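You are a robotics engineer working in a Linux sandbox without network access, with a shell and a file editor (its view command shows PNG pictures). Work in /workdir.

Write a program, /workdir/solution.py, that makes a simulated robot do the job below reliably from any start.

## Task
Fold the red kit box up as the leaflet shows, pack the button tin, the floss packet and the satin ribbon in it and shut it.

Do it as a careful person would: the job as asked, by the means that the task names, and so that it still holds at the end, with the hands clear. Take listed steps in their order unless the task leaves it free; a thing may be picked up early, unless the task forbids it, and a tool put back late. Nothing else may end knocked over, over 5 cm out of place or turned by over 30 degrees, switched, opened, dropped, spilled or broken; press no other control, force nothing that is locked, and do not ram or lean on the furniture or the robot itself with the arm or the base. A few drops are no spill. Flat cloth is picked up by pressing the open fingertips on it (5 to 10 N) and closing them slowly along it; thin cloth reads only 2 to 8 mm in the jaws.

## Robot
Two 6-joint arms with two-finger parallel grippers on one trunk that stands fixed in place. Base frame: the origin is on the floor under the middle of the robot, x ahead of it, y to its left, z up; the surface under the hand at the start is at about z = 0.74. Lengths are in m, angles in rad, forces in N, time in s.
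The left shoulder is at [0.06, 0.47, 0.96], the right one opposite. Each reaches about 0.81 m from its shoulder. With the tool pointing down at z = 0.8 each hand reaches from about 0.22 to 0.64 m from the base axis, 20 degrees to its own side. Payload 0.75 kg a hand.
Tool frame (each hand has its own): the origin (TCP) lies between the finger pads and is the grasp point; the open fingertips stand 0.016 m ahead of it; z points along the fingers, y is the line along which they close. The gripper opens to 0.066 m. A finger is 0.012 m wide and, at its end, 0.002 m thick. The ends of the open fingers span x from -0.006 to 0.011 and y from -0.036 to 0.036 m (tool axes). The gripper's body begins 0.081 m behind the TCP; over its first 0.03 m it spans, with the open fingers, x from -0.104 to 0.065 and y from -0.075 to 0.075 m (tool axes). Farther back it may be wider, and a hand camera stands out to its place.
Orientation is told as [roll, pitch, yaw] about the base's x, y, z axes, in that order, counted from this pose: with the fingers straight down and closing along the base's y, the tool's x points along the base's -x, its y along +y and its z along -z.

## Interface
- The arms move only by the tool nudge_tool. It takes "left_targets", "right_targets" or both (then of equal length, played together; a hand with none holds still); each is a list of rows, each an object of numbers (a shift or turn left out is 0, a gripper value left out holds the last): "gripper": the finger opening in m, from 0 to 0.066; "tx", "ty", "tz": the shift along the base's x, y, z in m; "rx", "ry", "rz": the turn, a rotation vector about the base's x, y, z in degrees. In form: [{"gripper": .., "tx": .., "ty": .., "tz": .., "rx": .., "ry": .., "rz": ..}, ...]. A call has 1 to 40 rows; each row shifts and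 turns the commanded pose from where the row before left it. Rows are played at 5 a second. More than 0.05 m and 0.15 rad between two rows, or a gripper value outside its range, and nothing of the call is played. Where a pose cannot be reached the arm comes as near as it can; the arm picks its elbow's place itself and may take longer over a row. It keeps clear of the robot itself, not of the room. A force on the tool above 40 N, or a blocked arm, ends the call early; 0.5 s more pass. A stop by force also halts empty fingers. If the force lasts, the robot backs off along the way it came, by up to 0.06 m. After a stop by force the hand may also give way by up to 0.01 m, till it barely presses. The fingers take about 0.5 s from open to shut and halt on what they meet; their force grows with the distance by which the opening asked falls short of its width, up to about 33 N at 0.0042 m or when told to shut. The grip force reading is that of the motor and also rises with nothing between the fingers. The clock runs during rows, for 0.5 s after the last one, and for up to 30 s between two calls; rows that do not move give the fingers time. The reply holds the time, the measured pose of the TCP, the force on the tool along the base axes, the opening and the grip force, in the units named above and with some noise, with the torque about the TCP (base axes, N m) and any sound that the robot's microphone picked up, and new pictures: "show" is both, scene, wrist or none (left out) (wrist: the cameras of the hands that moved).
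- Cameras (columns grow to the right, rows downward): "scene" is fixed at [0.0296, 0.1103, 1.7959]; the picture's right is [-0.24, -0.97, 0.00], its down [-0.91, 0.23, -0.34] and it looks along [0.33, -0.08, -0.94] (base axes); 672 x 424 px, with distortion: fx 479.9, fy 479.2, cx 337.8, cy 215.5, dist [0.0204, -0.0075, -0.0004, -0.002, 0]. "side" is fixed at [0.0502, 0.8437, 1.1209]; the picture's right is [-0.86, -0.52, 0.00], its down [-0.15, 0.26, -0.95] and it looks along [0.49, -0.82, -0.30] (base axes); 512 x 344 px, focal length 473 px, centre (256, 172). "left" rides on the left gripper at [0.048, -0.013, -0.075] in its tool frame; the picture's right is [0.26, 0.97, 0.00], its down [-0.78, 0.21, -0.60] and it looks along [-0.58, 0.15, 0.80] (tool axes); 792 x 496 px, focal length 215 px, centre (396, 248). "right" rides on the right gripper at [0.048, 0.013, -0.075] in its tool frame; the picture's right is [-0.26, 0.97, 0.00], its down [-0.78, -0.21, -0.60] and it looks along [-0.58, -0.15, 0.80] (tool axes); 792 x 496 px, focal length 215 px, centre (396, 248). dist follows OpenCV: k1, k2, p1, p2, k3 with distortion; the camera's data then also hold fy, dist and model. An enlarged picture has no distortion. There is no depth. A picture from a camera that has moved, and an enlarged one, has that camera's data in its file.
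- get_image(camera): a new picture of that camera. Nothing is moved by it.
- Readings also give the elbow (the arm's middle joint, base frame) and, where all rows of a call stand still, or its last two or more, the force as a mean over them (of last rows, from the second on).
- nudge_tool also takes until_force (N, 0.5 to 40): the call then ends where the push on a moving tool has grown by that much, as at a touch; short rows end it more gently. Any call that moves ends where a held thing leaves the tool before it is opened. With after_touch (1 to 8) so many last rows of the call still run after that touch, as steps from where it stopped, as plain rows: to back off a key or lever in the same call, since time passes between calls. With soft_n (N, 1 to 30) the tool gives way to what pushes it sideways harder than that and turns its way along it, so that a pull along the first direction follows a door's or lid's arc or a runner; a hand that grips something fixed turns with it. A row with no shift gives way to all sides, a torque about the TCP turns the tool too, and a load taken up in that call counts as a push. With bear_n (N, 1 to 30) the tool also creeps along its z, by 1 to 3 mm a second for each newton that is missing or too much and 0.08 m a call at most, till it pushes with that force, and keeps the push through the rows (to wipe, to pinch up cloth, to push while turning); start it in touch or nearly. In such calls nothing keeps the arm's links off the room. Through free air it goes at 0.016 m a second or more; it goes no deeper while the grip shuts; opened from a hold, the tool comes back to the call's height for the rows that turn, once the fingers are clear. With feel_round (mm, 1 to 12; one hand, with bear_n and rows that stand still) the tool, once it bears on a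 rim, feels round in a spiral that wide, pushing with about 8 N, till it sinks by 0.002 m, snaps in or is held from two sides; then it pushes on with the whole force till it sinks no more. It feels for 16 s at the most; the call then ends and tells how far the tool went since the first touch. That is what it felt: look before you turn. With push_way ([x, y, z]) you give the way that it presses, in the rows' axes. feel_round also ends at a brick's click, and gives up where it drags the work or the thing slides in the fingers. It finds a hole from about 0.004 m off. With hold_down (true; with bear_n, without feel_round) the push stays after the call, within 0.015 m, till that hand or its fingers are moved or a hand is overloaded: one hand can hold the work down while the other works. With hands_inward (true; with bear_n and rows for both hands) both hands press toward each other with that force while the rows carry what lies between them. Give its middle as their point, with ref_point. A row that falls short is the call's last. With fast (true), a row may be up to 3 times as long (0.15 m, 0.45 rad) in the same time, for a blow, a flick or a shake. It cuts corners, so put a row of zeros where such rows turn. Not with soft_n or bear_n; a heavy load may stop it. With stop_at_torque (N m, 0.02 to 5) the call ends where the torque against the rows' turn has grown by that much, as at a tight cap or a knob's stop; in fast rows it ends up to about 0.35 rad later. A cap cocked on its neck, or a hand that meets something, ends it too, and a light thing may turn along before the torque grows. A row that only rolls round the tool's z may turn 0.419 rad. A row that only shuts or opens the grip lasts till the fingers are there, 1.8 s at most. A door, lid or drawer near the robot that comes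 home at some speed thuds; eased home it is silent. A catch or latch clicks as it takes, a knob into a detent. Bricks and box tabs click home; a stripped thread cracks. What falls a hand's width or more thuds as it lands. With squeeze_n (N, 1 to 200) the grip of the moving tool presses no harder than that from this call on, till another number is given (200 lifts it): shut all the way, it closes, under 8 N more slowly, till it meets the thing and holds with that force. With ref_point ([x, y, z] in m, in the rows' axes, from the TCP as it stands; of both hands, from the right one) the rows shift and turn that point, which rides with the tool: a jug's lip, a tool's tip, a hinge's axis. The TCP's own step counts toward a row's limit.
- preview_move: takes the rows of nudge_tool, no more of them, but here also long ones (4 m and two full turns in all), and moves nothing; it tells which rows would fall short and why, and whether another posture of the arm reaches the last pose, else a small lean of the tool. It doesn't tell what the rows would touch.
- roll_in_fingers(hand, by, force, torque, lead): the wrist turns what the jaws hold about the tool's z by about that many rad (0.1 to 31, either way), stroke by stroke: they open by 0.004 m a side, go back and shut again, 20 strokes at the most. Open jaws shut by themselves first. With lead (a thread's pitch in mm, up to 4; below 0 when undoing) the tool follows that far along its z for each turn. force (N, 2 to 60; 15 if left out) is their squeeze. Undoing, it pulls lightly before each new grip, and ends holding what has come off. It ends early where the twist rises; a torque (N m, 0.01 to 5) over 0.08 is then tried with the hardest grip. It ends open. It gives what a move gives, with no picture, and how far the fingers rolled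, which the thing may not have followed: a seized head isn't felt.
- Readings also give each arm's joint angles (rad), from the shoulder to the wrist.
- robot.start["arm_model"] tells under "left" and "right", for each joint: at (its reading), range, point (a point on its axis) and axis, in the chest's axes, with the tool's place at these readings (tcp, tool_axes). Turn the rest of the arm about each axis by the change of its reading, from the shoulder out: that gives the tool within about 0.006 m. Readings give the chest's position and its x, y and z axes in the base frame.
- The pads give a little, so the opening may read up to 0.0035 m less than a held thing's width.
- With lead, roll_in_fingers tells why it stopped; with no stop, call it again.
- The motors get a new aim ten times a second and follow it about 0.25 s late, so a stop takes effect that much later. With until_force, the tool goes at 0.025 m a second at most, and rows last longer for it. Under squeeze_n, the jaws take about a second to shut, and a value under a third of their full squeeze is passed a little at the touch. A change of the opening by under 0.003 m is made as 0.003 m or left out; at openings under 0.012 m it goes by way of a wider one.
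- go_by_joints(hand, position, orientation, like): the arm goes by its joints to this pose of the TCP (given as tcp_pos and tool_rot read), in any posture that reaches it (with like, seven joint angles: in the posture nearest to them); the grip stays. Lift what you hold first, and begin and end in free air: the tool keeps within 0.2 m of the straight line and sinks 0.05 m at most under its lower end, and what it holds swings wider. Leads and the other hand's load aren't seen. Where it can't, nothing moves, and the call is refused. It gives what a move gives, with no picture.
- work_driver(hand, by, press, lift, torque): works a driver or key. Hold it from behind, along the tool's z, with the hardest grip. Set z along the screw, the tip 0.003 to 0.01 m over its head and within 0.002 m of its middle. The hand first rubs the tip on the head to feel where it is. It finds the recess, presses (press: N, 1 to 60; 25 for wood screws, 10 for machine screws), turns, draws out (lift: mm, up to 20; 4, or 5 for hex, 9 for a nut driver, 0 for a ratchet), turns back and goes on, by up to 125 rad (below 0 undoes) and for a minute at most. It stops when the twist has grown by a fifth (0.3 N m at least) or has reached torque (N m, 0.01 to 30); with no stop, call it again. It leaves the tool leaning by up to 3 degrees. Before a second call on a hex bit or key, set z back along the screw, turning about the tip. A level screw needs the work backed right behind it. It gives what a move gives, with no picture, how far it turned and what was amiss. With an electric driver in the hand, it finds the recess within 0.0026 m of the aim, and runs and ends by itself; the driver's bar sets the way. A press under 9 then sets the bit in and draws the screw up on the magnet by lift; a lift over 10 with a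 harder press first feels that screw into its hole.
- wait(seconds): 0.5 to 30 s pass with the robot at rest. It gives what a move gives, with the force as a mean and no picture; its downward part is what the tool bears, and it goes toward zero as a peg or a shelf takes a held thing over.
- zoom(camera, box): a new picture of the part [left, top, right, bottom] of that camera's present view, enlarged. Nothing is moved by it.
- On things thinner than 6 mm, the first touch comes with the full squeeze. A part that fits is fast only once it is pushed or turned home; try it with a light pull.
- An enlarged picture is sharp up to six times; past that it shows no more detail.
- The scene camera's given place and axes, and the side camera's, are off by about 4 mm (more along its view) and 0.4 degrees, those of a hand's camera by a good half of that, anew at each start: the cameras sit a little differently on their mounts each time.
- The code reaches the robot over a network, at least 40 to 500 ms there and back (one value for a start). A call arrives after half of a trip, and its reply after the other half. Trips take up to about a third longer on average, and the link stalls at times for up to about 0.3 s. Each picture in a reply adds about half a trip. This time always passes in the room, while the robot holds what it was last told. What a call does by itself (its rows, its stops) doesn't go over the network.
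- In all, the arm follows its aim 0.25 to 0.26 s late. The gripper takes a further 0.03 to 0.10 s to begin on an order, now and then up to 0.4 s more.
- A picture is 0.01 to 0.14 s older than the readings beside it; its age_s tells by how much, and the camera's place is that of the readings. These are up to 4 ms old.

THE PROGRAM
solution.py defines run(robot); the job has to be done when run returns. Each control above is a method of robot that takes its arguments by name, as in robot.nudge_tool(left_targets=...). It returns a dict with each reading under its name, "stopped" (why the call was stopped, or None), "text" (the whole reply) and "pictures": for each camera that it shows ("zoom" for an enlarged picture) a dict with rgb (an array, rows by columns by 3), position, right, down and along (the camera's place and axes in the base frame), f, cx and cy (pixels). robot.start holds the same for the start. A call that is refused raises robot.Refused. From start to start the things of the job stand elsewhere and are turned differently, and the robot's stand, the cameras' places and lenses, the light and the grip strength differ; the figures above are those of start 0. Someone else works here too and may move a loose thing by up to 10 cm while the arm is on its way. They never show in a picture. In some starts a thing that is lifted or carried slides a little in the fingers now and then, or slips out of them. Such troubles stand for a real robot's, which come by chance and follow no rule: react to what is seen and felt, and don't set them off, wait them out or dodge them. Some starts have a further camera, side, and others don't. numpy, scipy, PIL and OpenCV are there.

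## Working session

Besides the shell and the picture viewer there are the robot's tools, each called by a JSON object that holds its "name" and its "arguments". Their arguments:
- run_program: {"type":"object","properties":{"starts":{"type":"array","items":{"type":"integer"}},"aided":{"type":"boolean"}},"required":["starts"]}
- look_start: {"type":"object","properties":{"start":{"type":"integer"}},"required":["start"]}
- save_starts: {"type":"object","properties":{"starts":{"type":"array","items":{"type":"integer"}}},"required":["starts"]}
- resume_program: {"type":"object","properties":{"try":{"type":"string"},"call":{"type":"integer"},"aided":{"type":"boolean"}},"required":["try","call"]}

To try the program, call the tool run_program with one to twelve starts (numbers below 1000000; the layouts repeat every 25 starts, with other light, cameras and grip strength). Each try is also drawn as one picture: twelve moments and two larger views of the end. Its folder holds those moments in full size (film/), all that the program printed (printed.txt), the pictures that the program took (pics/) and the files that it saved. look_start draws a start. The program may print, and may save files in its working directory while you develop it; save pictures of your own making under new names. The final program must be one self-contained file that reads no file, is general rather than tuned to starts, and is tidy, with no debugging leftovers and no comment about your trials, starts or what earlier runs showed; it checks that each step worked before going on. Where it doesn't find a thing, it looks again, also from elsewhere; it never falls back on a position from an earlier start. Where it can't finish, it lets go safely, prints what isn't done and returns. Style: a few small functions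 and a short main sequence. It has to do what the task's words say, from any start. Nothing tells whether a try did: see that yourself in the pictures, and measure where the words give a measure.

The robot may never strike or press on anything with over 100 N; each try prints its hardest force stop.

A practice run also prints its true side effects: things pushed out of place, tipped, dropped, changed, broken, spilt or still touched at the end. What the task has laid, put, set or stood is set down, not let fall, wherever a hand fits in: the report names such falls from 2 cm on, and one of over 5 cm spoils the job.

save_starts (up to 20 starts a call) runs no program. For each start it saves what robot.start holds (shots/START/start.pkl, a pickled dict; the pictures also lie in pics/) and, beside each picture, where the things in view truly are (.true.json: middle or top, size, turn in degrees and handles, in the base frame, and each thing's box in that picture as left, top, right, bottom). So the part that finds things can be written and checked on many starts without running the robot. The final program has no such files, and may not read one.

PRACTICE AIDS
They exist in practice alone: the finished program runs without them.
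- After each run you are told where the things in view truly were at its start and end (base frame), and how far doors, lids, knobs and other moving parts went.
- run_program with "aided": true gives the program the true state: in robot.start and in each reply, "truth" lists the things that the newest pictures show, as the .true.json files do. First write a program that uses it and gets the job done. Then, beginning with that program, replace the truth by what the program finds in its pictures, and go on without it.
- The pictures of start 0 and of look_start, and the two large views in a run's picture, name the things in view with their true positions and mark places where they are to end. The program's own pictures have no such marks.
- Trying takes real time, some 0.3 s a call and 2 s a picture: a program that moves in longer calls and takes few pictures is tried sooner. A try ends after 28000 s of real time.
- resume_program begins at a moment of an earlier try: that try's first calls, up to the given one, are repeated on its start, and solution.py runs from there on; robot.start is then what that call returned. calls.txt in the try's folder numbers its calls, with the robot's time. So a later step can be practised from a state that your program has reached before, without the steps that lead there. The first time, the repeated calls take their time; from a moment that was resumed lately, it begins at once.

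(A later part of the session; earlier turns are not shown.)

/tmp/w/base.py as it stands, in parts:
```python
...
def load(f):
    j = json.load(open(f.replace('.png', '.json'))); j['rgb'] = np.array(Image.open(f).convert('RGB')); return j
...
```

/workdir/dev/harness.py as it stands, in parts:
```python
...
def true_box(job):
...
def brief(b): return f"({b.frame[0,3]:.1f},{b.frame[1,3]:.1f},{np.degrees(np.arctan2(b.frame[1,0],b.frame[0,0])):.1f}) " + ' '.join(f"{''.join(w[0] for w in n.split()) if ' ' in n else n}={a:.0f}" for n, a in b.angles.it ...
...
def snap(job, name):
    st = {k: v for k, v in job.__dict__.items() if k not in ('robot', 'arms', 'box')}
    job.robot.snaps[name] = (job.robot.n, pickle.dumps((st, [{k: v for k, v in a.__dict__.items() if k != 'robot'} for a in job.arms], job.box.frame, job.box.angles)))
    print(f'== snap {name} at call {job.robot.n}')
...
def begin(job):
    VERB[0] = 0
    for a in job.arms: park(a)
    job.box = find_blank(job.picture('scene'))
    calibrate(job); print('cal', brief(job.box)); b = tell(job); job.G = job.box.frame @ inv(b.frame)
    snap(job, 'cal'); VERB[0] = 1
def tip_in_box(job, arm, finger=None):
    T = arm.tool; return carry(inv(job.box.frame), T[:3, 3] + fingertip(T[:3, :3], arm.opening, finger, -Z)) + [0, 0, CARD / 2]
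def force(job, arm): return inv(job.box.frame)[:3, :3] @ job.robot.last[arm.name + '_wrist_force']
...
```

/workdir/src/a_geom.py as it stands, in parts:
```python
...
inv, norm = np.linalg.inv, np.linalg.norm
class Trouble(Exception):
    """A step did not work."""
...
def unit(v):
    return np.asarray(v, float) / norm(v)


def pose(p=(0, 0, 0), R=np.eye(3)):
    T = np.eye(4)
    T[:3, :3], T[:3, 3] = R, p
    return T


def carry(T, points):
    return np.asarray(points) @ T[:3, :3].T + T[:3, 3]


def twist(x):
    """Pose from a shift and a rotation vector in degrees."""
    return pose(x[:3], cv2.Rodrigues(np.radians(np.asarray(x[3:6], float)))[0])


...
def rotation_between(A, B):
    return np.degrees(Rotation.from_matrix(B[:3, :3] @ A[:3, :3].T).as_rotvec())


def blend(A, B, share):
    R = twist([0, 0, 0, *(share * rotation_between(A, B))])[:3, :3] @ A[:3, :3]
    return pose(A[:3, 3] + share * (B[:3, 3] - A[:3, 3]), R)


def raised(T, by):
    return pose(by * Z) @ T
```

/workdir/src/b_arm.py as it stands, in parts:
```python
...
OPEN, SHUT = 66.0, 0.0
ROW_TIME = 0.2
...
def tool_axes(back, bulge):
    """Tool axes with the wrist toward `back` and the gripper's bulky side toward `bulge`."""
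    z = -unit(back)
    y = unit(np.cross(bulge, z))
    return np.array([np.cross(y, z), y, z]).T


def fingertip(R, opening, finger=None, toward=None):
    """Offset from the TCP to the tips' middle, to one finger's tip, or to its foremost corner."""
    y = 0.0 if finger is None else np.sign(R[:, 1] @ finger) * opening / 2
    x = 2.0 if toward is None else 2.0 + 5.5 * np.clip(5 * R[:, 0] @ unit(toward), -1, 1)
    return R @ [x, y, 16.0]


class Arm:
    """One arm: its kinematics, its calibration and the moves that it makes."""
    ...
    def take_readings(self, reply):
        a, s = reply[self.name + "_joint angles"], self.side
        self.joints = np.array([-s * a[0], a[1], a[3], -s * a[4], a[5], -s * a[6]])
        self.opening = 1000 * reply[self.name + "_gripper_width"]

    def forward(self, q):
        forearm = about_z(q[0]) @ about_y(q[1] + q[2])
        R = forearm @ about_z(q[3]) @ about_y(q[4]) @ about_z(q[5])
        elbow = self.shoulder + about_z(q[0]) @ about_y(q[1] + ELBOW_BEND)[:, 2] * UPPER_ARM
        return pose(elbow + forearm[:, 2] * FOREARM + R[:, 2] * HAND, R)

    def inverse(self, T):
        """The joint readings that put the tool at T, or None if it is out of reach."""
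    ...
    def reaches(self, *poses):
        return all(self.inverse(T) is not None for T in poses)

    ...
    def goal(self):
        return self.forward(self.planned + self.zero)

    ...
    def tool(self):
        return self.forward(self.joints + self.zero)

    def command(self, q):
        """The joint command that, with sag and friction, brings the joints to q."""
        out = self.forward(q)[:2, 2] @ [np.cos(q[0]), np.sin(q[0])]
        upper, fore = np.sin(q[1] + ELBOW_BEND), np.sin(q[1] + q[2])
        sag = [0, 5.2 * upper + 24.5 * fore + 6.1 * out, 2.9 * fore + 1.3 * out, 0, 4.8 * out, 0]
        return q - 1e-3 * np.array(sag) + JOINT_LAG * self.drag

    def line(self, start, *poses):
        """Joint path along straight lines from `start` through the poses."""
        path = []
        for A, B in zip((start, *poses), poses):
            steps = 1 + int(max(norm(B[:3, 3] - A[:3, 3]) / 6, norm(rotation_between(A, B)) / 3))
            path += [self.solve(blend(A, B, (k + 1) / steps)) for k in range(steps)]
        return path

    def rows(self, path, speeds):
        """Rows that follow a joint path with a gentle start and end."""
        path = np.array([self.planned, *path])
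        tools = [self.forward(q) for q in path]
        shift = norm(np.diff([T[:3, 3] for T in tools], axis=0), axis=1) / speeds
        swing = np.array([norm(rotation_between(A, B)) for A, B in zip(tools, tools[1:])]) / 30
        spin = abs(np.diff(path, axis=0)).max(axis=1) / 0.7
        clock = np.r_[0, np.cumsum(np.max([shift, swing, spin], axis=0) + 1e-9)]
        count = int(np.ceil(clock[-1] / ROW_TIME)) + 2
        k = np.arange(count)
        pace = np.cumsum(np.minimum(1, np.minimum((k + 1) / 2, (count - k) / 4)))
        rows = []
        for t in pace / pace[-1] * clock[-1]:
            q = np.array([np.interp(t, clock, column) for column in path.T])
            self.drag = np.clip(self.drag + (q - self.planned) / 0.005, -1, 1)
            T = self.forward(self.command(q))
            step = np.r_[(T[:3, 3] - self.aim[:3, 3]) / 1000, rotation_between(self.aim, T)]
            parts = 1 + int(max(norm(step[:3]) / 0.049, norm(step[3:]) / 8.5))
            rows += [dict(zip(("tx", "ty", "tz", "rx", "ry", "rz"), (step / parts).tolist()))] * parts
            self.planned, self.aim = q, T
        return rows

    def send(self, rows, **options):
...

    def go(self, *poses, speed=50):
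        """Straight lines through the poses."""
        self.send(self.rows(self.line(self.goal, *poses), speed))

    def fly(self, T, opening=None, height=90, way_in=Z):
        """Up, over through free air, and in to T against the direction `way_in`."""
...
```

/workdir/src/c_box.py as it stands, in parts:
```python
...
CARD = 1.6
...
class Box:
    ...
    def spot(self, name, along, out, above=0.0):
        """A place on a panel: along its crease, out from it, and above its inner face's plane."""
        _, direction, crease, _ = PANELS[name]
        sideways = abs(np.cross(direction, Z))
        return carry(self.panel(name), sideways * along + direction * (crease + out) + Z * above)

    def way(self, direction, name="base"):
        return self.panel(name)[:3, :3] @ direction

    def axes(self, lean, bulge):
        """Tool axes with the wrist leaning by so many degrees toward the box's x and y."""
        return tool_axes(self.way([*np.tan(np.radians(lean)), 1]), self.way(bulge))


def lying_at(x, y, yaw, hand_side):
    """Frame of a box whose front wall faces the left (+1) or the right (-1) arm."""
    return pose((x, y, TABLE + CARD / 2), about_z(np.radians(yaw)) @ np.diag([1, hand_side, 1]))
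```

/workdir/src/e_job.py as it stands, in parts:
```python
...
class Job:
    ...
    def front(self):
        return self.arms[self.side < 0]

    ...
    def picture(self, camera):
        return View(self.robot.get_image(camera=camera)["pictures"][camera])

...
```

```bash
cd /workdir && cat src/e_job.py src/f_fold.py dev/harness.py dev/s3.py dev/mk.py
```

```text
# ------------------------------------------------- looking and calibrating

class Job:
    """The robot's two arms and what is known of the box."""

    def __init__(self, robot):
        self.robot = robot
        self.arms = [Arm(robot, "left"), Arm(robot, "right")]
        self.box = None
        self.spring = 22.0

    @property
    def side(self):
        """+1 if the box's front wall faces the left arm, -1 if it faces the right one."""
        return round(np.linalg.det(self.box.frame))

    @property
    def front(self):
        return self.arms[self.side < 0]

    @property
    def rear(self):
        return self.arms[self.side > 0]

    def picture(self, camera):
        return View(self.robot.get_image(camera=camera)["pictures"][camera])

    def view(self, arm):
        view = self.picture(arm.name)
        view.camera = true_camera(arm, arm.joints, view.camera, arm.zero, arm.mount)
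        return view


def true_camera(arm, joints, told, zero, mount):
    return arm.forward(joints + zero) @ mount @ inv(arm.forward(joints)) @ told


def shifted(box, x):
    """The box moved on the table by x, y and a turn."""
    return Box(pose([x[0], x[1], 0]) @ turn(Z, x[2], box.frame[:3, 3]) @ box.frame, box.angles)


def park(arm):
    arm.fly(pose((270, 470 * arm.side, TABLE + 240), tool_axes(Z - 0.2 * X, X)), OPEN, height=200)


def adjust(job, shots):
    """Find the joints' zeros, the cameras' mounts and the blank's place that explain all shots."""
    box, arm_sigma = job.box, [0.01, 0.006, 0.006, 0.035, 0.035, 0.035, 2.5, 2.5, 2.5, 0.3, 0.3, 0.3]
    sigma, probe = np.r_[arm_sigma, arm_sigma, 30, 30, 5], [0, 0, 130]

    def misfit(x):
        errors = []
        for arm, joints, told, from_box in shots:
            own = x[:12] if arm.side > 0 else x[12:24]
            held = true_camera(arm, joints, told, own[:6], twist(own[6:]))
            seen = shifted(box, x[24:]).frame @ from_box
            errors += [*(carry(held, probe) - carry(seen, probe)) / 0.4, *rotation_between(seen, held) / 0.12]
        return np.r_[errors, x / sigma]

    fit = least_squares(misfit, 0 * sigma, x_scale=sigma)
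    for arm, own in zip(job.arms, fit.x[:24].reshape(2, 12)):
        arm.zero, arm.mount = own[:6], twist(own[6:])
    job.box = shifted(box, fit.x[24:])
    return abs(fit.fun[:-len(sigma)]).max()


def calibrate(job):
    """Look at the flat blank from several sides, to learn where the hands truly are."""
    shots = []
    for arm in job.arms:
        flip = np.array([1, arm.side, 1])
        for place, back, bulge in [((410, 150), (-0.2, 0.1, 1), X), ((400, 80), (-0.45, 0.3, 1), -Y),
                                   ((400, 140), (0.2, -0.1, 1), -X - Y), ((420, 110), (-0.3, -0.25, 1), X - Y),
                                   ((420, 70), (0.1, 0.5, 1), X + Y)]:
            R = tool_axes(back * flip, bulge * flip)
            arm.fly(pose((*place, TABLE + 120) * flip, R), OPEN)
            view = job.picture(arm.name)
            told = view.camera
            view.camera = true_camera(arm, arm.joints, told, arm.zero, arm.mount)
            camera = camera_from_blank(view, job.box)
            if camera is not None:
                shots.append((arm, arm.joints, told, inv(job.box.frame) @ camera))
                adjust(job, shots)
        park(arm)


def look(job, arm, *creases):
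    pass


# ----------------------------------------------------------------- folding

def survey(job, arm, *creases, lean=(-5, 28), at=(0, 120, 110)):
    """Look at the box from above, from this arm's end of it."""
    end = np.array([1, 1 if arm is job.front else -1, 1])
    R = job.box.axes(lean * end[:2], Y * end)
    arm.fly(pose(carry(job.box.frame, at * end), R))
    look(job, arm, *creases)


def pressing(box, x, y, yaw=0):
    """The rear hand's pose with both open fingertips on the blank."""
    R = about_z(np.radians(yaw)) @ box.axes((0, -24), -Y)
    return pose(carry(box.frame, (x, y, CARD / 2)) - fingertip(R, OPEN, toward=-Z), R)


def slide_and_hold(job, x, y, aside=0):
    """Slide the blank to a place with the rear hand, which then stays to hold it down."""
    arm, target = job.rear, lying_at(x, y * job.side, 0, job.side)
    for _ in range(4):
        shift = target @ inv(job.box.frame)
        yaw = np.degrees(np.arctan2(shift[1, 0], shift[0, 0]))
        holds = [pressing(job.box, aside, -back, share * yaw) for back in (45, 120, 200) for share in (0, 0.5, 1)]
        hold = next((T for T in holds if arm.reaches(raised(T, 90), shift @ T)), holds[-1])
        arm.fly(raised(hold, 15), OPEN)
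        low, lead = raised(hold, -10), pose(8 * unit(carry(shift, hold[:3, 3]) - hold[:3, 3]))
        arm.go(low)
        arm.go(lead @ shift @ low)
        arm.go(raised(shift @ hold, -18))
        job.box.frame = target
        survey(job, job.front)
        off = job.box.frame @ inv(target)
        if hold is holds[0] and norm(carry(off, target[:3, 3]) - target[:3, 3]) < 12 and abs(off[0, 1]) < 0.09:
            return
    raise Trouble("the blank doesn't slide")


def touching(box, name, along, out, R, opening, finger=None):
    """The pose in which a fingertip touches a panel's outer face."""
    return pose(box.spot(name, along, out, -CARD / 2) - fingertip(R, opening, finger, box.way(Z, name)), R)


def sweep(box, name, along, out, R, opening, angles, finger=None):
    """Fingertip poses that push a panel from one angle to another."""
    steps = np.linspace(*angles, 2 + int(abs(angles[1] - angles[0]) / 12))
    return [touching(box.folded({name: a}), name, along, out, R, opening, finger) for a in steps]


def scoop(arm, box, name, along, length, R):
    """Push one finger against a flat panel's edge and lift, so that the edge rides up on it."""
    outward = box.way(PANELS[name][1])

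    def at(out, height):
        return pose(box.spot(name, along, out, height - CARD / 2) - fingertip(R, OPEN, outward, -Z), R)

    arm.fly(at(length + 7, 15), OPEN)
    arm.go(at(length + 7, -5), at(length - 10, -5), at(length - 13, 9), speed=25)


def fold_side(job, end, lean):
    arm, name = job.front, end + " side"
    R, outward = job.box.axes(lean, Y), job.box.way(PANELS[name][1])
    scoop(arm, job.box, name, 45, 52, R)
    angle = 90 + job.spring
    arm.go(*sweep(job.box, name, 45, 38, R, OPEN, (20, angle), outward),
           *sweep(job.box, name, 45, 38, R, OPEN, (angle, 65), outward))
    job.box.angles[name] = 90
    survey(job, arm, name)


def fold_ear(job, arm, name, lean, bulge):
    R, start = job.box.axes(lean, bulge), job.box.angles[name] - 30
    angle = 86 + job.spring
    along = 112 if name.startswith("far") else -112
    path = sweep(job.box, name, along, 42, R, SHUT, (start, angle))
    arm.fly(path[0], SHUT)
    arm.go(*path, *sweep(job.box, name, along, 42, R, SHUT, (angle, 60)))
    job.box.angles[name] = 86


# ======================= DEV HARNESS =======================
import pickle, traceback, base64, inspect
np.set_printoptions(precision=1, suppress=True, linewidth=220)
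def short_name(n, side):
    n = n[12:]; r, l = ('near', 'far') if side > 0 else ('far', 'near')
    n = n.replace('right', r).replace('left', l).replace('lid wing', 'wing')
    return {'front wall': 'front', 'wall top': 'rim', 'inner wall': 'inner', 'back wall': 'back', 'lid flap': 'flap'}.get(n, n)
class Proxy:
    def __init__(s, robot): s.r = robot; s.start = robot.start; s.Refused = robot.Refused; s.n = 0; s.truth = robot.start.get('truth'); s.last = robot.start; s.snaps = {}; s.looks = []; s.calls = []
    def __getattr__(s, name):
        def f(**kw):
            r = getattr(s.r, name)(**kw); s.n += 1
            if r.get('pictures'): s.truth = r.get('truth')
            if 'clock' in r: s.last = r
            s.calls.append((s.n, name, kw, {k: v for k, v in r.items() if k != 'pictures'}))
            t = r['text']; k = t.lower().find('sound')
            if k >= 0 or r['stopped']: print(f'  #{s.n} !!', r['stopped'], t[k:k+100].split('\n')[0] if k >= 0 else '')
            return r
        return f
def true_box(job):
    side = job.side; T = job.robot.truth or []; ang = dict(job.box.angles); piv = {}; c = None
    for t in T:
        if t['name'] == 'red kit box': c = t
        elif 'now' in t and t['name'].startswith('red kit box'):
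            n = short_name(t['name'], side)
            if n in PANELS: ang[n] = t['now']; piv[n] = 1000 * np.array(t['pivot'])
            else: print('   other', t)
    G = getattr(job, 'G', np.eye(4)); b0 = Box(inv(G) @ job.box.frame, ang)
    def f(x):
        b = shifted(b0, x); e = [x * 1e-3]
        if c: e.append(b.frame[:2, 3] - 1000 * np.array(c['centre'][:2]))
        for n, p in piv.items():
            e.append(np.cross(p - b.spot(n, 0, 0), b.way(np.cross(PANELS[n][1], Z), n)) * (1 if PANELS[n][0] == 'base' or abs(ang[PANELS[n][0]]) < 2 else 0.3))
        return np.concatenate(e)
    return Box(G @ shifted(b0, least_squares(f, np.zeros(3)).x).frame, ang), c, set(piv)
def brief(b): return f"({b.frame[0,3]:.1f},{b.frame[1,3]:.1f},{np.degrees(np.arctan2(b.frame[1,0],b.frame[0,0])):.1f}) " + ' '.join(f"{''.join(w[0] for w in n.split()) if ' ' in n else n}={a:.0f}" for n, a in b.angles.items() if abs(a) > 0.5)
def tell(job, camera='scene'):
    job.picture(camera); b, c, _ = true_box(job); print(f'  #{job.robot.n} TRUE', brief(b), c and c['tilt'] or ''); return b
def truth_look(job, arm, *creases):
    v = job.view(arm); b, c, seen = true_box(job)
    job.robot.looks.append(dict(n=job.robot.n, arm=arm.name, camera=v.camera, creases=creases, belief=(job.box.frame, dict(job.box.angles)), true=(b.frame, b.angles), seen=seen))
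    print(f'  #{job.robot.n} TRUE', brief(b), c and c['tilt'] or ''); job.box = b
_send = Arm.send; VERB = [1]
def send(self, rows, **o):
    try: _send(self, rows, **o)
    finally:
        r = self.robot.last; e = self.tool[:3, 3] - self.goal[:3, 3]
        st = [s.function for s in inspect.stack(0)[1:4]]
        if VERB[0]: print(f"#{self.robot.n} t={r['clock']:.0f} {self.name[0]} {st[0]}<{st[1]} err{e} rot{rotation_between(self.goal, self.tool)} F{np.array(r[self.name+'_wrist_force'])} w={self.opening:.1f}")
Arm.send = send
def snap(job, name):
    st = {k: v for k, v in job.__dict__.items() if k not in ('robot', 'arms', 'box')}
    job.robot.snaps[name] = (job.robot.n, pickle.dumps((st, [{k: v for k, v in a.__dict__.items() if k != 'robot'} for a in job.arms], job.box.frame, job.box.angles)))
    print(f'== snap {name} at call {job.robot.n}')
def restore(job, n, blob):
    st, arms, frame, angles = pickle.loads(base64.b64decode(blob)); job.__dict__.update(st); job.box = Box(frame, angles); job.robot.n = n
    for a, d in zip(job.arms, arms): a.__dict__.update(d)
def begin(job):
    VERB[0] = 0
    for a in job.arms: park(a)
    job.box = find_blank(job.picture('scene'))
    calibrate(job); print('cal', brief(job.box)); b = tell(job); job.G = job.box.frame @ inv(b.frame)
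    snap(job, 'cal'); VERB[0] = 1
def tip_in_box(job, arm, finger=None):
    T = arm.tool; return carry(inv(job.box.frame), T[:3, 3] + fingertip(T[:3, :3], arm.opening, finger, -Z)) + [0, 0, CARD / 2]
def force(job, arm): return inv(job.box.frame)[:3, :3] @ job.robot.last[arm.name + '_wrist_force']
def zoom_at(job, arm, p, size=70):
    v = job.view(arm); u = v.project(p)
    job.robot.zoom(camera=arm.name, box=[int(max(0, u[0]-size)), int(max(0, u[1]-size*.63)), int(min(791, u[0]+size)), int(min(495, u[1]+size*.63))])
def run(robot):
    robot = Proxy(robot); job = Job(robot)
    try:
        if RESUME: restore(job, *RESUME)
        script(job)
    except Exception: print(traceback.format_exc())
    pickle.dump((robot.snaps, robot.looks, robot.calls), open('dev.pkl', 'wb'))
    print('\n' * 1500)
look = truth_look
def trial(job, name, lean, depth, push, top=20, speed=25):
    arm, box, along, length = job.front, job.box, 30, 52
    R = box.axes(lean, Y); outward = box.way(PANELS[name][1])
    at = lambda out, h: pose(box.spot(name, along, out, h - CARD / 2) - fingertip(R, OPEN, outward, -Z), R)
    o = []
    def note(): o.append(f"{tip_in_box(job, arm, outward)[[0,2]]}F{force(job, arm)[[0,2]]}")
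    arm.fly(at(length + 5, 12), OPEN, height=20)
    arm.go(at(length + 5, -depth), at(length - push, -depth), speed=25); note()
    arm.go(*[at(length * np.cos(a) - push * np.cos(a), length * np.sin(a) - push * np.sin(a)) for a in np.radians(np.linspace(0, top, 4))], speed=speed); note()
    job.picture(arm.name); b = true_box(job)[0]
    print(name, lean, depth, push, speed, *o, '=>', b.angles[name])
    arm.go(at(length + 12, 18)); job.picture(arm.name); job.box = true_box(job)[0]; a = job.box.angles[name]; job.box.angles[name] = 0
    if a > 1.5: print('rest', a); raise StopIteration
def script(job):
    begin(job); VERB[0] = 0
    slide_and_hold(job,375,70,-15); snap(job,'held')
    try:
      for a in [((12, 20), 12, 8), ((12, 20), 12, 14), ((22, 20), 12, 8), ((22, 20), 12, 14), ((15, 8), 12, 8), ((15, 8), 12, 14), ((22, 20), 18, 11)]:
        try: trial(job, 'far side', *a, top=17)
        except Trouble as e: print(e)
    except StopIteration: pass
    slide_and_hold(job,450,0,10); snap(job,'held2')
    try:
      for a in [((-15, 15), 12, 8), ((-15, 15), 12, 14), ((-25, 0), 12, 8), ((-25, 0), 12, 14), ((-35, -10), 12, 8), ((-35, -10), 12, 14), ((-25, 0), 18, 11)]:
        try: trial(job, 'near side', *a, top=17)
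        except Trouble as e: print(e)
    except StopIteration: pass
"""mk.py script.py [try snapname]: build solution.py for a dev run"""
import sys,glob,pickle,base64
s=''.join(open(f).read() for f in sorted(glob.glob('/workdir/src/[a-y]_*.py')))+open('/workdir/dev/harness.py').read()
res=None
if len(sys.argv)>2:
    d=glob.glob(f'/workdir/runs/{sys.argv[2]}*')[0]; n,blob=pickle.load(open(d+'/dev.pkl','rb'))[0][sys.argv[3]]; res=(n,base64.b64encode(blob).decode()); print('resume',d.split('/')[-1],'call',n)
s+=f'RESUME = {res!r}\n'+open(sys.argv[1]).read()
compile(s,'solution.py','exec'); open('/workdir/solution.py','w').write(s)
```

```bash
cd /workdir && ls start0/pics runs/014_start0 runs/014_start0/pics | head -80; cat dev/e4.py dev/e5.py dev/e6.py; cat dev/check.py
```

```text
runs/014_start0:
calls.txt
dev.pkl
film
film.png
pics
printed.txt
solution.py

runs/014_start0/pics:
000_left.json
000_left.png
000_right.json
000_right.png
000_scene.json
000_scene.png
000_side.json
000_side.png
004_scene.json
004_scene.png
006_left.json
006_left.png
009_left.json
009_left.png
011_left.json
011_left.png
014_left.json
014_left.png
016_left.json
016_left.png
021_right.json
021_right.png
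023_right.json
023_right.png
026_right.json
026_right.png
029_right.json
029_right.png
032_right.json
032_right.png
034_scene.json
034_scene.png
042_left.json
042_left.png
050_left.json
050_left.png
055_left.json
055_left.png
057_left.json
057_left.png
062_left.json
062_left.png
065_left.json
065_left.png
070_left.json
070_left.png
072_left.json
072_left.png
077_left.json
077_left.png
079_left.json
079_left.png
084_left.json
084_left.png
086_left.json
086_left.png
091_left.json
091_left.png
093_left.json
093_left.png
098_left.json
098_left.png
100_left.json
100_left.png
108_left.json
108_left.png
115_left.json
115_left.png
119_left.json
119_left.png
import io, contextlib
def R(t,yaw=0,pitch=0): t=np.radians(t); return rotv([0,0,yaw])@rotv([pitch,0,0])@axes([np.sin(t),0,-np.cos(t)],[-1,0,0])   # top leans to the box middle
def pinch(b, bias, sq, angs, turn, press=0.016, yaw=0, pitch=0, y=-20):
    out=[]
    with contextlib.redirect_stdout(io.StringIO()):
        Rb=R(bias,yaw,pitch)
        w=b.at('left',(104,y,40),Rb,g=0.066); b.move(left=[w],squeeze_n=200); b.see('left')
        w=b.at('left',(104.5,y,10),Rb); b.move(left=[w]); b.settle('left',w); b.see('left')
        p,Rc=b.cmd['left']; b.move(left=[(p-[0,0,press],Rc,None)],step=0.006); out+=[b.where('left',(2,33,16)),b.where('left',(2,-33,16)),b.last['left_wrist_force'][2]]
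        p,Rc=b.cmd['left']
        b.move(left=[(p,Rc,0.05)],hold=1,squeeze_n=sq); out.append((b.last['left_gripper_width'],b.last['left_grip_force']))
        piv=p+Rc@np.array([0,0.029,0.016]); ax=b.Bh['left'][:3,1]
        for a in angs:
            Q=rotv(-a*ax); b.move(left=[(piv+Q@(p-piv),Q@Rc,None)],turn=turn,show='wrist')
            out.append((a,b.ang['side+'],b.last['left_gripper_width'],b.last['left_grip_force']))
            if b.ang['side+']<1 and a>6: break
        p,Rc=b.cmd['left']; b.move(left=[(p,Rc,0.066)],hold=2)
        b.move(left=[(p+[0,0,0.04],Rc,0.066)],show='wrist'); out.append(('rest',b.ang['side+']))
    print((bias,sq,turn,press,yaw,pitch),*out)
    return b.ang['side+']
def run(robot):
    b = Dev(robot)
    b.move(right=[((0.35,-0.45,1.0), DOWN, None)], left=[b.at('left',(105,-40,100),R(0))],quiet=True)
    b.see('left')
    for a in [(-3.5,2),(-3.5,4),(-3.5,8)]:
        if pinch(b, *a, (6,10,16,24,35,45), 0.08)>3: break
    else:
        for kw in [dict(yaw=10),dict(pitch=15),dict(pitch=-15)]:
            if pinch(b, -3.5,4, (6,10,16,24,35,45), 0.08,**kw)>3: break
    b.save(); print('\n'*1500)
import io, contextlib
def scoop(b, t, push, spin=0, g=0.066, skew=0, path=[(0,-10),(0,18)]):
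    out=[]; a=np.radians(t)
    Rl=rotv([0,0,skew])@axes([0,np.sin(a),-np.cos(a)],[0,-1,0])@rotv([0,0,spin]); off=(2,g*500,16)
    if abs(spin)==90: off=(7.5 if Rl[2,0]<0 else -3.5,0,16)
    with contextlib.redirect_stdout(io.StringIO()):
        b.move(left=[b.at('left',(0,-197,35),Rl,off,g)]); b.see('left')
        w=b.at('left',(0,-196,8),Rl,off); b.move(left=[w]); b.settle('left',w)
        p,Rc=b.cmd['left']; B=b.Bh['left'][:3,:3]
        b.move(left=[(p+B@[0,0,-0.016],Rc,None)],step=0.006); out+=[b.where('left',off),b.last['left_wrist_force']]
        for dy,dz in path:
            b.move(left=[(p+B@[0,(push+dy)/1e3,dz/1e3],Rc,None)],step=0.004,show='wrist' if dz>0 else None)
            out.append(f"| {b.where('left',off)} F={b.last['left_wrist_force']}")
        out.append(f"=> {b.ang['inner']+b.ang['top']+b.ang['front']:.0f}")
        b.move(left=[b.at('left',(0,-225,20),Rl,off)]); 
    print((t,push,spin,g,skew),*out)
def run(robot):
    b = Dev(robot)
    Rr = axes([-0.25,-0.25,-1],[0,-1,0])
    b.move(right=[b.at('right',(0,55,60),Rr,g=0.0)], left=[b.at('left',(0,-170,150),axes([0,0,-1],[0,-1,0]))],quiet=True)
    b.see('right');b.see('left')
    b.move(right=[b.at('right',(0,55,10),Rr)],quiet=True); b.move(right=[b.at('right',(0,55,-18),Rr)], step=0.008)
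    for t in (45,35,25,15,0,-15):
        scoop(b,t,18)
    scoop(b,25,12); scoop(b,25,25); scoop(b,25,18,skew=20); scoop(b,25,18,skew=-20)
    scoop(b,45,18,g=0); scoop(b,25,18,g=0); scoop(b,0,18,g=0)
    scoop(b,0,18,spin=90,g=0); scoop(b,25,18,spin=90,g=0)
    b.save(); print('\n'*1500)
def run(robot):
    b = Dev(robot); rng = np.random.default_rng(1); data = []
    park = lambda h: ((0.33, 0.5*SIDE[h], 1.0), DOWN, None)
    b.move(left=[park('left')], right=[park('right')], quiet=True)
    for h in SIDE:
        q = joints(b.last, h); n = 0
        while n < 26:
            if n % 2 == 0:
                p = np.array([rng.uniform(0.3, 0.5), SIDE[h]*rng.uniform(-0.05, 0.25), rng.uniform(0.83, 0.9)])
                R = rotv([*rng.uniform(-30, 30, 2), 0])@rotv([0, 0, SIDE[h]*rng.uniform(-130, 30)])@DOWN
                qn = ik(h, pose(p, R), q)
            else: qn = q+rng.uniform(-1, 1, 6)*[0.05, 0.04, 0.06, 0.1, 0.1, 0.1]
            T = fk(h, qn)
            if qn[1] > 1.1 or qn[2] < 0.5 or qn[4] < 0.35 or abs(qn[3]) > 1.6 or abs(qn[5]) > 2.8 or T[2, 3] < 0.80:
                if n % 2: rng.random()
                continue
            k = int(max(abs(qn-q)/[0.04, 0.04, 0.05, 0.08, 0.08, 0.08]))+4
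            way = [fk(h, q+(qn-q)*(1-np.cos(np.pi*(i+1)/k))/2) for i in range(k)]
            r = b.move(**{h: [(W[:3, 3], W[:3, :3], None) for W in way]}, step=0.049, turn=0.149, quiet=True)
            r = Bot.call(b, 'get_image', camera=h)
            data.append((h, q, qn, strip(b.last), r['pictures'][h])); q = qn; n += 1
        b.move(**{h: [(T[:3, 3]+[0, 0, 0.1], T[:3, :3], None), park(h)]}, quiet=True)
    for d in data: d[4]['rgb'] = cv2.imencode('.png', d[4]['rgb'])[1]
    pickle.dump((robot.start['truth'], data), open('cal.pkl', 'wb'))
"""offline kinematic + clearance check: python3 check.py side script"""
import sys,glob,pickle,inspect
from scipy.spatial import cKDTree
for f in sorted(glob.glob('/workdir/src/[a-y]_*.py')): exec(compile(open(f).read(),f,'exec'))
np.set_printoptions(precision=2, suppress=True, linewidth=200)
def boxpts(x,y,z,st=7):
    g=[np.linspace(a,b,2+int(abs(b-a)/st)) for a,b in (x,y,z)]; P=np.stack(np.meshgrid(*g),-1).reshape(-1,3)
    m=np.zeros(len(P),bool)
    for k,(a,b) in enumerate((x,y,z)): m|=(P[:,k]==a)|(P[:,k]==b)
    return P[m]
def finger(w,s):
    P=[]
    for d in np.r_[0:30:3,30:92:6]:
        k=min(d,65); P.append(boxpts((-3.5-.404*k,7.5+.25*k),(w/2-.35+.105*min(d,50),w/2+1.15+.445*min(d,58)),(16-d,16-d),5)*[1,s,1])
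    return np.concatenate(P)
def body(side): return np.concatenate([boxpts((-18,18),(-75,75),(-100,-75)),boxpts((36,62),(-13*side-12,-13*side+12),(-88,-62)),boxpts((-115,-60),(-25,25),(-140,-85)),boxpts((-60,-18),(-20,20),(-110,-90)),boxpts((-25,25),(-40,40),(-225,-100),10)])
BODY={s:body(s) for s in (1,-1)}; FING={}
def cloud(arm,q,w):
    T=arm.forward(q); w=round(w)
    if w not in FING: FING[w]=np.r_[finger(w,1),finger(w,-1)]
    wr=T[:3,3]-T[:3,2]*200; F=about_z(q[0])@about_y(q[1]+q[2])
    fore=boxpts((-25,25),(-35,35),(-300,0),14)@F.T+wr
    return carry(T,FING[w]),np.r_[carry(T,BODY[arm.side]),fore]
def panelpts(box):
    r,c=np.nonzero(BLANK[::8,::8]>=0); n=BLANK[::8,::8][r,c]; P=np.c_[c*4-400,r*4-400,0*r]; F=panel_frames(box)[n]
    return np.einsum('nij,nj->ni',F[:,:3,:3],P)+F[:,:3,3],n
NAMES=list(PANELS); CLOCK=[0]
_rows=Arm.rows
def rows(self,path,speeds):
    self.log=getattr(self,'log',[])+list(path[::3])+[path[-1]]; return _rows(self,path,speeds)
def send(self,rows,**o):
    CLOCK[0]+=len(rows)*.2+.9; self.joints=self.planned
    w0=self.opening
    for r in rows:
        if 'gripper' in r: self.opening=max(1000*r['gripper'],HELD[0] if len(rows)==2 else 0)
    log=getattr(self,'log',[]); self.log=[]
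    if not log or QUIET[0]: return
    other=[a for a in JOB.arms if a is not self][0]; tree=cKDTree(np.concatenate(cloud(other,other.planned,other.opening)))
    bp,bn=panelpts(JOB.box); up=bp[:,2]>TABLE+5; bp,bn=np.r_[bp[up],[[0,0,0]]],np.r_[bn[up],0]; bt=cKDTree(bp)
    m=dict(table=999,hand=999,leaf=999,slab=999); hitb=(999,''); hitf=(999,'')
    for k,q in enumerate(log):
        f,b=cloud(self,q,self.opening if k>len(log)/4 else w0); a=np.r_[f,b]
        m['table']=min(m['table'],b[:,2].min()-TABLE); m['hand']=min(m['hand'],tree.query(a[::2],distance_upper_bound=120)[0].min())
        l=a[(a[:,2]<TABLE+270)&(a[:,1]>-200)&(a[:,1]<450)]
        if len(l): m['leaf']=min(m['leaf'],(605+0.36*(l[:,2]-TABLE)-l[:,0]).min())
        m['slab']=min(m['slab'],np.hypot(np.maximum(a[:,0]-175,0),np.maximum(a[:,2]-835,0)).min())
        d,i=bt.query(b,distance_upper_bound=60); j=d.argmin()
        if d[j]<hitb[0]: hitb=(d[j],NAMES[bn[i[j]]])
        d,i=bt.query(f,distance_upper_bound=60); j=d.argmin()
        if d[j]<hitf[0]: hitf=(d[j],NAMES[bn[i[j]]])
    Q=np.array(log); st=[s.function for s in inspect.stack()[1:5] if s.function not in ('<module>','main')]
    print(f"{'<'.join(st)[:38]:38s} {'F' if self is JOB.front else 'L'} n{len(rows):2d} q2<{Q[:,1].max():.2f} q4 {abs(Q[:,3]).max():.1f} q5 {Q[:,4].min():.2f}..{Q[:,4].max():.2f} q6 {abs(Q[:,5]).max():.1f} |",' '.join(f'{k} {v:.0f}' for k,v in m.items() if v<60),'|',*(f'{t} {h[1]} {h[0]:.0f}' for t,h in (('body',hitb),('fing',hitf)) if h[0]<25))
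Arm.rows=rows; Arm.send=send; QUIET=[False]; HELD=[1.0]
class R: start=pickle.load(open('/workdir/shots/0/start.pkl','rb'))
JOB=job=Job(R); SIDE=int(sys.argv[1]); job.box=Box(lying_at(440,40*SIDE,0,SIDE))
def look(*a,**k): pass
exec(open(sys.argv[2]).read()); print('clock',round(CLOCK[0]))
```

View /workdir/start0/pics/000_scene.png

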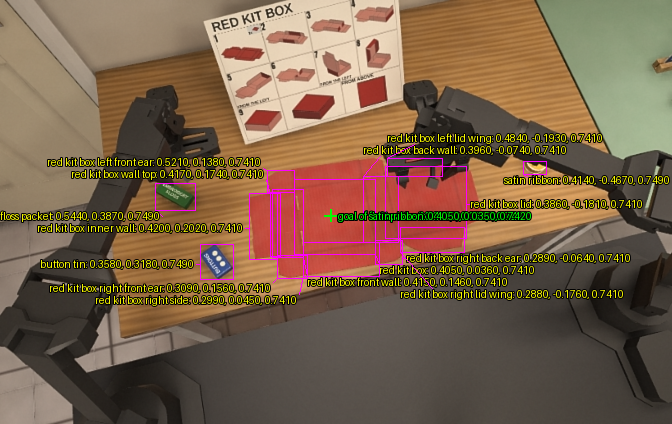

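View /workdir/start0/pics/000_side.png

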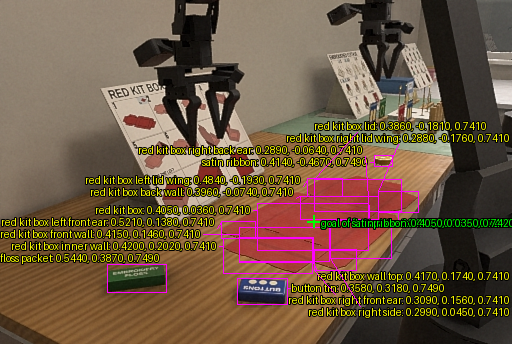

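```bash
mkdir -p /tmp/w && cd /workdir && cat > /tmp/w/stiff.py <<'E'
import sys,glob,pickle
for f in sorted(glob.glob('/workdir/src/[a-y]_*.py')): exec(compile(open(f).read(),f,'exec'))
np.set_printoptions(precision=2, suppress=True, linewidth=200)
def jac(arm,q):
    T=arm.forward(q); J=[]
    for i in range(6):
        d=np.zeros(6); d[i]=1e-5; T2=arm.forward(q+d)
        J.append(np.r_[(T2[:3,3]-T[:3,3])/1000,np.radians(rotation_between(T,T2))]/1e-5)
    return np.array(J).T
for run,st in (('014_start0',0),('014_start6',6),('013_start6',6)):
    snaps,looks,calls=pickle.load(open(f'runs/{run}/dev.pkl','rb'))
    class R: start=pickle.load(open(f'/workdir/shots/{st}/start.pkl','rb'))
    for name in ('left','right'):
        arm=Arm(R,name); aim=arm.aim.copy(); D=[]
        for n,fn,kw,r in calls:
            if fn!='nudge_tool' or name+'_targets' not in kw: continue
            for row in kw[name+'_targets']:
                aim[:3,3]+=1000*np.array([row.get(k,0) for k in('tx','ty','tz')])
                aim[:3,:3]=twist([0,0,0]+[row.get(k,0) for k in('rx','ry','rz')])[:3,:3]@aim[:3,:3]
            arm.take_readings(r)
            if r['stopped']: break
            qc=arm.inverse(aim)
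            if qc is None: continue
            q=arm.joints; arm.drag=np.zeros(6); sag=q-arm.command(q)
            tau=jac(arm,q).T@np.r_[r[name+'_wrist_force'],r[name+'_wrist_torque']]
            D.append((qc+sag-q,tau))
        D=np.array(D); out=[]
        for i in range(6):
            A=np.c_[D[:,0,i],np.ones(len(D))]; k,res=np.linalg.lstsq(A,-D[:,1,i],rcond=None)[:2]
            out.append(f"K{i+1}={k[0]:.1f}(off {k[1]:.2f} rms {np.sqrt(res[0]/len(D)):.2f} rng {np.ptp(D[:,1,i]):.1f})")
        print(run,name,len(D),*out)
E
python3 /tmp/w/stiff.py; grep -v '^ *$' runs/007_start0/printed.txt | cut -c1-330 | head -20;  grep -v '^ *$' runs/008_start0/printed.txt | cut -c1-330 | head -30
```

```text
014_start0 left 47 K1=98.4(off -0.13 rms 0.74 rng 5.5) K2=47.2(off 0.42 rms 1.96 rng 9.4) K3=187.3(off -1.33 rms 1.88 rng 8.8) K4=12.0(off 0.08 rms 0.20 rng 1.1) K5=48.4(off 1.05 rms 2.32 rng 6.4) K6=2.5(off -0.05 rms 0.07 rng 0.3)
014_start0 right 23 K1=52.7(off -0.05 rms 0.58 rng 3.1) K2=149.7(off -0.82 rms 1.61 rng 9.4) K3=207.3(off -0.12 rms 1.41 rng 7.7) K4=3.9(off -0.25 rms 0.28 rng 1.1) K5=205.3(off 1.02 rms 1.06 rng 4.2) K6=2.3(off -0.02 rms 0.06 rng 0.3)
014_start6 left 31 K1=56.0(off 0.05 rms 0.59 rng 3.2) K2=134.8(off 0.29 rms 1.47 rng 8.2) K3=152.4(off -0.47 rms 1.35 rng 7.2) K4=1.1(off 0.33 rms 0.26 rng 1.2) K5=161.5(off 0.88 rms 1.14 rng 4.6) K6=1.4(off 0.03 rms 0.08 rng 0.3)
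014_start6 right 41 K1=101.3(off 0.01 rms 0.70 rng 4.8) K2=9.7(off 0.43 rms 1.93 rng 7.8) K3=232.0(off -0.11 rms 1.52 rng 9.0) K4=9.9(off -0.06 rms 0.23 rng 1.1) K5=-20.7(off 0.79 rms 2.16 rng 6.2) K6=5.8(off 0.05 rms 0.07 rng 0.3)
013_start6 left 19 K1=41.1(off -0.08 rms 0.58 rng 2.2) K2=136.2(off -0.02 rms 1.56 rng 8.4) K3=143.9(off -0.22 rms 1.43 rng 7.4) K4=-10.1(off 0.14 rms 0.20 rng 0.8) K5=77.4(off 0.46 rms 1.47 rng 4.2) K6=2.5(off 0.02 rms 0.07 rng 0.3)
013_start6 right 20 K1=73.4(off 0.18 rms 0.74 rng 3.8) K2=41.6(off -0.04 rms 1.68 rng 7.3) K3=214.7(off -0.54 rms 1.82 rng 8.5) K4=5.3(off 0.05 rms 0.28 rng 1.1) K5=107.6(off 0.16 rms 1.83 rng 6.1) K6=5.6(off 0.02 rms 0.09 rng 0.4)
   see left 454 455 0.07 [0.4019 0.0267 0.7435]
   see left 355 357 0.08 [0.4012 0.0285 0.7426]
   see left 339 343 0.09 [0.401  0.0292 0.7424]
[103.4 -19.3   9.5]
#9 t=9.3 left p=[0.3014 0.0578 0.7569] err_mm=[ 1.   3.9 11.2] err_deg=[-0.2  1.1  0.3] F=[-5.7, 9.3, 14.4] w=0.0655 gf=0.0
[ 68.6 -20.    1. ] [134.6 -19.6   1. ]
#10 t=15.1 left p=[0.3035 0.0557 0.7569] err_mm=[ 3.1  1.8 11.2] err_deg=[-0.8  0.6  0.3] F=[-3.5, 8.2, 13.2] w=0.059 gf=9.5
   TRUTH box [0.407, 0.033, 0.741] 175.0 tilt 0
#12 t=16.7 left p=[0.307  0.0553 0.7585] err_mm=[ 5.5  1.5 10.8] err_deg=[-1.1  0.2  0.5] F=[0.3, 2.8, 9.4] w=0.046 gf=1.1
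   TRUTH box [0.404, 0.033, 0.741] 176.0 tilt 0
#14 t=18.5 left p=[0.308  0.0552 0.7584] err_mm=[5.3 1.4 8.8] err_deg=[-1.2  0.4  0.5] F=[-1.4, 3.5, 6.9] w=0.0218 gf=0.4
   TRUTH box [0.395, 0.035, 0.741] 177.0 tilt 0
#16 t=19.7 left p=[0.3042 0.0565 0.7563] err_mm=[-1.4  3.   3.2] err_deg=[-0.3  0.6  0.6] F=[-4.3, 4.9, 3.1] w=0.0 gf=8.8
   TRUTH box [0.386, 0.038, 0.741] 178.0 tilt 0
#18 t=21.4 left p=[0.3082 0.0564 0.7602] err_mm=[-3.5  3.4  2. ] err_deg=[0.1 1.  0.5] F=[-6.9, 8.2, 2.3] w=0.0 gf=8.5
   TRUTH box [0.386, 0.038, 0.741] 178.0 tilt 0
#20 t=23.3 left p=[0.3153 0.0537 0.7635] err_mm=[-4.1  1.4  1.6] err_deg=[0.1 0.9 0.3] F=[-10.0, 10.7, 3.1] w=0.0 gf=9.0
   TRUTH box [0.386, 0.038, 0.741] 178.0 tilt 0
   TRUTH box [0.387, 0.037, 0.741] 178.0 tilt 0
   TRUTH box [0.387, 0.038, 0.741] 178.0 tilt 0
   see left 455 456 0.07 [0.4017 0.0266 0.7435]
(-3.5, 2, 0.08, 0.016, 0, 0) [ 72.1 -22.3   2.6] [138.1 -22.4  -0. ] 13.5 (0.0627, 2.7) (6, 0.0, 0.0491, 0.5) (10, 0.0, 0.0491, 0.5) ('rest', 0.0)
(-3.5, 4, 0.08, 0.016, 0, 0) [ 70.7 -22.4   2.3] [136.7 -22.1  -0.3] 13.6 (0.0606, 2.9) (6, 0.0, 0.0494, 0.0) (10, 0.0, 0.0494, 0.1) ('rest', 0.0)
(-3.5, 8, 0.08, 0.016, 0, 0) [ 71.1 -21.    2.5] [137.  -21.1   0.1] 14.6 (0.052, 4.0) (6, 0.0, 0.0504, 0.0) (10, 0.0, 0.0504, 0.1) ('rest', 0.0)
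(-3.5, 4, 0.08, 0.016, 10, 0) [ 72.7 -26.6   2.6] [137.6 -15.   -0.3] 10.8 (0.0515, 1.9) (6, -0.0, 0.0507, 0.1) (10, -0.0, 0.0507, 0.0) ('rest', 0.0)
(-3.5, 4, 0.08, 0.016, 0, 15) [ 71.7 -21.5   4. ] [137.7 -20.8   1.7] 16.6 (0.0629, 3.1) (6, 0.0, 0.0502, 0.1) (10, 0.0, 0.0502, 0.4) ('rest', 0.1)
(-3.5, 4, 0.08, 0.016, 0, -15) [ 71.9 -21.3   3.7] [137.8 -22.1   1. ] 11.2 (0.059, 2.2) (6, 0.1, 0.0507, 0.1) (10, 0.1, 0.0507, 0.7) ('rest', 0.1)
```

```bash
cd /workdir && python3 - <<'E'
import json,glob
for s in range(12):
    T=json.load(open(glob.glob(f'shots/{s}/pics/*scene.true.json')[0]))
    if isinstance(T,dict): T=T.get('things',T)
    o=[]
    for t in T:
        if t['name'] in('red kit box','button tin','floss packet','satin ribbon'): o.append(f"{t['name'].split()[-1 if 'kit' in t['name'] else 0]} {[round(1000*v) for v in t['centre'][:2]]} {t.get('turn',t.get('yaw'))}")
    print(s,*o,[t['name'] for t in T if not t['name'].startswith('red kit box') and t['name'] not in('button tin','floss packet','satin ribbon')])
print([t for t in T if t['name'] in ('red kit box','button tin','red kit box lid')])
E
```

```text
0 box [405, 36] 175.0 button [358, 318] 24.0 floss [544, 387] -134.0 satin [414, -467] -1.0 []
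1 box [461, 30] -174.0 button [603, 357] 53.0 floss [401, 294] -65.0 satin [402, -429] -56.0 []
2 box [369, 84] 161.0 button [514, 343] -37.0 floss [376, 350] -64.0 satin [601, -417] -30.0 []
3 box [502, 200] 161.0 button [600, 381] 104.0 floss [718, 427] -29.0 satin [455, -302] -123.0 []
4 box [460, 158] 160.0 button [624, 294] 162.0 floss [367, 383] 165.0 satin [441, -321] 167.0 []
5 box [452, 90] 4.0 button [322, 495] 65.0 floss [470, 531] 169.0 satin [466, -221] 75.0 []
6 box [443, -66] 5.0 button [654, 322] 73.0 floss [349, 343] 29.0 satin [470, -402] 156.0 []
7 box [459, 79] -176.0 button [623, 314] -178.0 floss [489, 352] -9.0 satin [565, -452] 145.0 []
8 box [357, 119] -40.0 button [320, 353] 16.0 floss [385, 513] -75.0 satin [573, -221] 169.0 []
9 box [436, -56] 11.0 button [652, 386] 138.0 floss [439, 378] 170.0 satin [473, -321] -15.0 []
10 box [483, 45] -174.0 button [686, 218] -99.0 floss [600, 321] -133.0 satin [487, -374] -15.0 []
11 box [436, 205] 169.0 button [302, 509] -132.0 floss [311, 430] 3.0 satin [435, -315] -163.0 []
[{'name': 'red kit box', 'centre': [0.436, 0.205, 0.741], 'size': [0.162, 0.169, 0.002], 'yaw': 169.0, 'tilt': 0, 'foot_top_z': [0.74, 0.742], 'box': [235, 189, 329, 278]}, {'name': 'button tin', 'centre': [0.302, 0.509, 0.749], 'size': [0.07, 0.042, 0.018], 'yaw': -132.0, 'tilt': 0, 'foot_top_z': [0.74, 0.758], 'box': [158, 342, 198, 371]}, {'name': 'red kit box lid', 'centre': [0.393, -0.008, 0.741], 'moves': 'turns', 'axis': [-0.98, 0.2, 0.0], 'pivot': [0.409, 0.071, 0.741], 'now': 0.0, 'shut_open': [90.0, 0.0], 'box': [330, 164, 415, 247]}]
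```

```bash
cd /workdir && python3 - <<'E'
s=open('src/b_arm.py').read()
s=s.replace('''    def rows(self, path, speeds):
        """Rows that follow a joint path with a gentle start and end."""''','''    def rows(self, path, speeds, seconds=0.0):
        """Rows that follow a joint path with a gentle start and end."""''')
s=s.replace("count = int(np.ceil(clock[-1] / ROW_TIME)) + 2","count = int(np.ceil(max(clock[-1], seconds) / ROW_TIME)) + 2")
s=s.replace('''    def go(self, *poses, speed=50):
        """Straight lines through the poses."""
        self.send(self.rows(self.line(self.goal, *poses), speed))
''','''    def go(self, *poses, speed=50, **options):
        """Straight lines through the poses."""
        self.send(self.rows(self.line(self.goal, *poses), speed), **options)

    def rebase(self):
        self.planned = self.joints
        self.aim = self.forward(self.command(self.planned))
''')
s+='''

def together(arms, ways, seconds, **options):
    """Both arms go through their poses in the same time."""
    rows = [arm.rows(arm.line(arm.goal, *way), 200, seconds) for arm, way in zip(arms, ways)]
    count = max(map(len, rows))
    targets = {arm.name + "_targets": own + [{"tx": 0.0}] * (count - len(own)) for arm, own in zip(arms, rows)}
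    reply = arms[0].robot.nudge_tool(**targets, **options)
    for arm in arms:
        arm.take_readings(reply)
        if reply["stopped"]:
            arm.rebase()
    if reply["stopped"]:
        raise Trouble(f"the arms were stopped: {reply['stopped']}")
'''
open('src/b_arm.py','w').write(s)
E
cat > dev/s4.py <<'E'
look = truth_look
def fingers_down(arm, p):
    for lean in (20, 30, 40):
        R = tool_axes(Z + np.tan(np.radians(lean)) * arm.side * unit([-0.4 * arm.side, 1, 0]), X)
        T = pose(p - fingertip(R, SHUT, toward=-Z), R)
        if arm.reaches(raised(T, 90), raised(T, -20)): break
    return T
def slide(job, x, y, press=12, bear=None):
    target = lying_at(x, y * job.side, 0, job.side); arms = [job.front, job.rear]
    spots = [np.array([0, 70, CARD / 2]), np.array([0, -190, CARD / 2])]
    A = [fingers_down(a, carry(job.box.frame, s)) for a, s in zip(arms, spots)]
    for a, T in zip(arms, A): a.fly(raised(T, 15), SHUT)
    def at(share):
        F = blend(job.box.frame, target, share) if job.side > 0 else blend(job.box.frame @ np.diag([1, -1, 1, 1]), target @ np.diag([1, -1, 1, 1]), share) @ np.diag([1, -1, 1, 1])
        return [pose(carry(F, s * [1, 1.02, 1]) - carry(job.box.frame, s) - (0 if bear else press) * Z) @ T for s, T in zip(spots, A)]
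    o = dict(bear_n=bear, push_way=[0, 0, -1]) if bear else {}
    together(arms, [[raised(T, -3 if bear else -press)] for T in A], 0.6)
    if bear: together(arms, [[raised(T, -3)] for T in A], 1, **o)
    f0 = [force(job, a) for a in arms]
    ways = list(zip(*[at(s) for s in (0.25, 0.5, 0.75, 1)]))
    together(arms, ways, max(norm(w[-1][:3, 3] - T[:3, 3]) for w, T in zip(ways, A)) / 60, **o)
    print('slide', press, bear, brief(job.box), '->', x, y * job.side, 'F', *f0, '|', *[force(job, a) for a in arms], 'err', *[a.tool[:3, 3] - a.goal[:3, 3] for a in arms], job.robot.last['clock'])
    together(arms, [[raised(a.goal, 60)] for a in arms], 1)
    if bear:
        print('  off', *[a.tool[:3, 3] - a.goal[:3, 3] for a in arms])
        for a in arms: a.rebase()
    job.box.frame = target
    look(job, job.front)
def hold(job, kind, s):
    arm, box = job.rear, job.box
    if kind == 'two':
        R = box.axes((0, -24), -Y); T = pose(carry(box.frame, (0, -62, CARD / 2)) - fingertip(R, OPEN, toward=-Z), R); w = OPEN
    else:
        R = box.axes((0, -24), -Y); T = pose(carry(box.frame, (35 * s, -65, CARD / 2)) - fingertip(R, SHUT, toward=-Z), R); w = SHUT
    arm.fly(raised(T, 15), w, height=40); arm.go(raised(T, -18))
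def wedge(job, end, tilt, press, bear=None, depth=25):
    arm, box = job.front, job.box; s = 1 if end == 'far' else -1; name = end + ' front ear'
    R = box.axes((0, tilt), -s * X)
    at = lambda out, h: pose(carry(box.frame, (110 * s, 141.8 + out, h - CARD / 2)) - fingertip(R, OPEN, box.way(Y), -Z), R)
    o = []
    def note(): o.append(f"{tip_in_box(job, arm, box.way(Y)) - [110 * s, 141.8, 0]}F{force(job, arm)[1:]}")
    arm.fly(at(6, 12), OPEN, height=20)
    if bear:
        arm.go(at(6, -3), speed=25); arm.go(at(-depth, -3), speed=15, bear_n=bear, push_way=[0, 0, -1]); note()
        arm.go(at(-depth + 5, 14), speed=25)
    else:
        arm.go(at(6, -press), at(-depth, -press), speed=25); note()
        arm.go(at(-depth + 5, 8), speed=25)
    note(); job.picture(arm.name); b = true_box(job)[0]
    print(end, tilt, press, bear, *o, '=>', round(b.angles[name]), round(b.angles[end + ' side']), 'moved', carry(inv(box.frame), b.spot(name, 110 * s, 0))[:2] - [110 * s, 82.2])
    arm.go(at(20, 20))
    if bear: arm.rebase()
    job.picture(arm.name); job.box = true_box(job)[0]
def script(job):
    begin(job); VERB[0] = 0
    k = int(job.box.frame[0, 3] > 425)
    slide(job, 400, 30, *[(12, None), (0, 8)][k]); slide(job, 460, 0, *[(0, 6), (8, None)][k]); slide(job, 420, -10, 10); snap(job, 'slid')
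    for end in ('far', 'near'):
        hold(job, ['two', 'one'][k], 1 if end == 'far' else -1)
        for a in [(55, 16), (55, 10), (47, 16), (40, 16), (55, 0, 10), (47, 0, 10), (47, 10)]:
            try: wedge(job, end, *a)
            except Trouble as e: print(a, e); job.front.go(raised(job.front.goal, 30))
E
python3 dev/mk.py dev/s4.py
```

```text
(no output)
```

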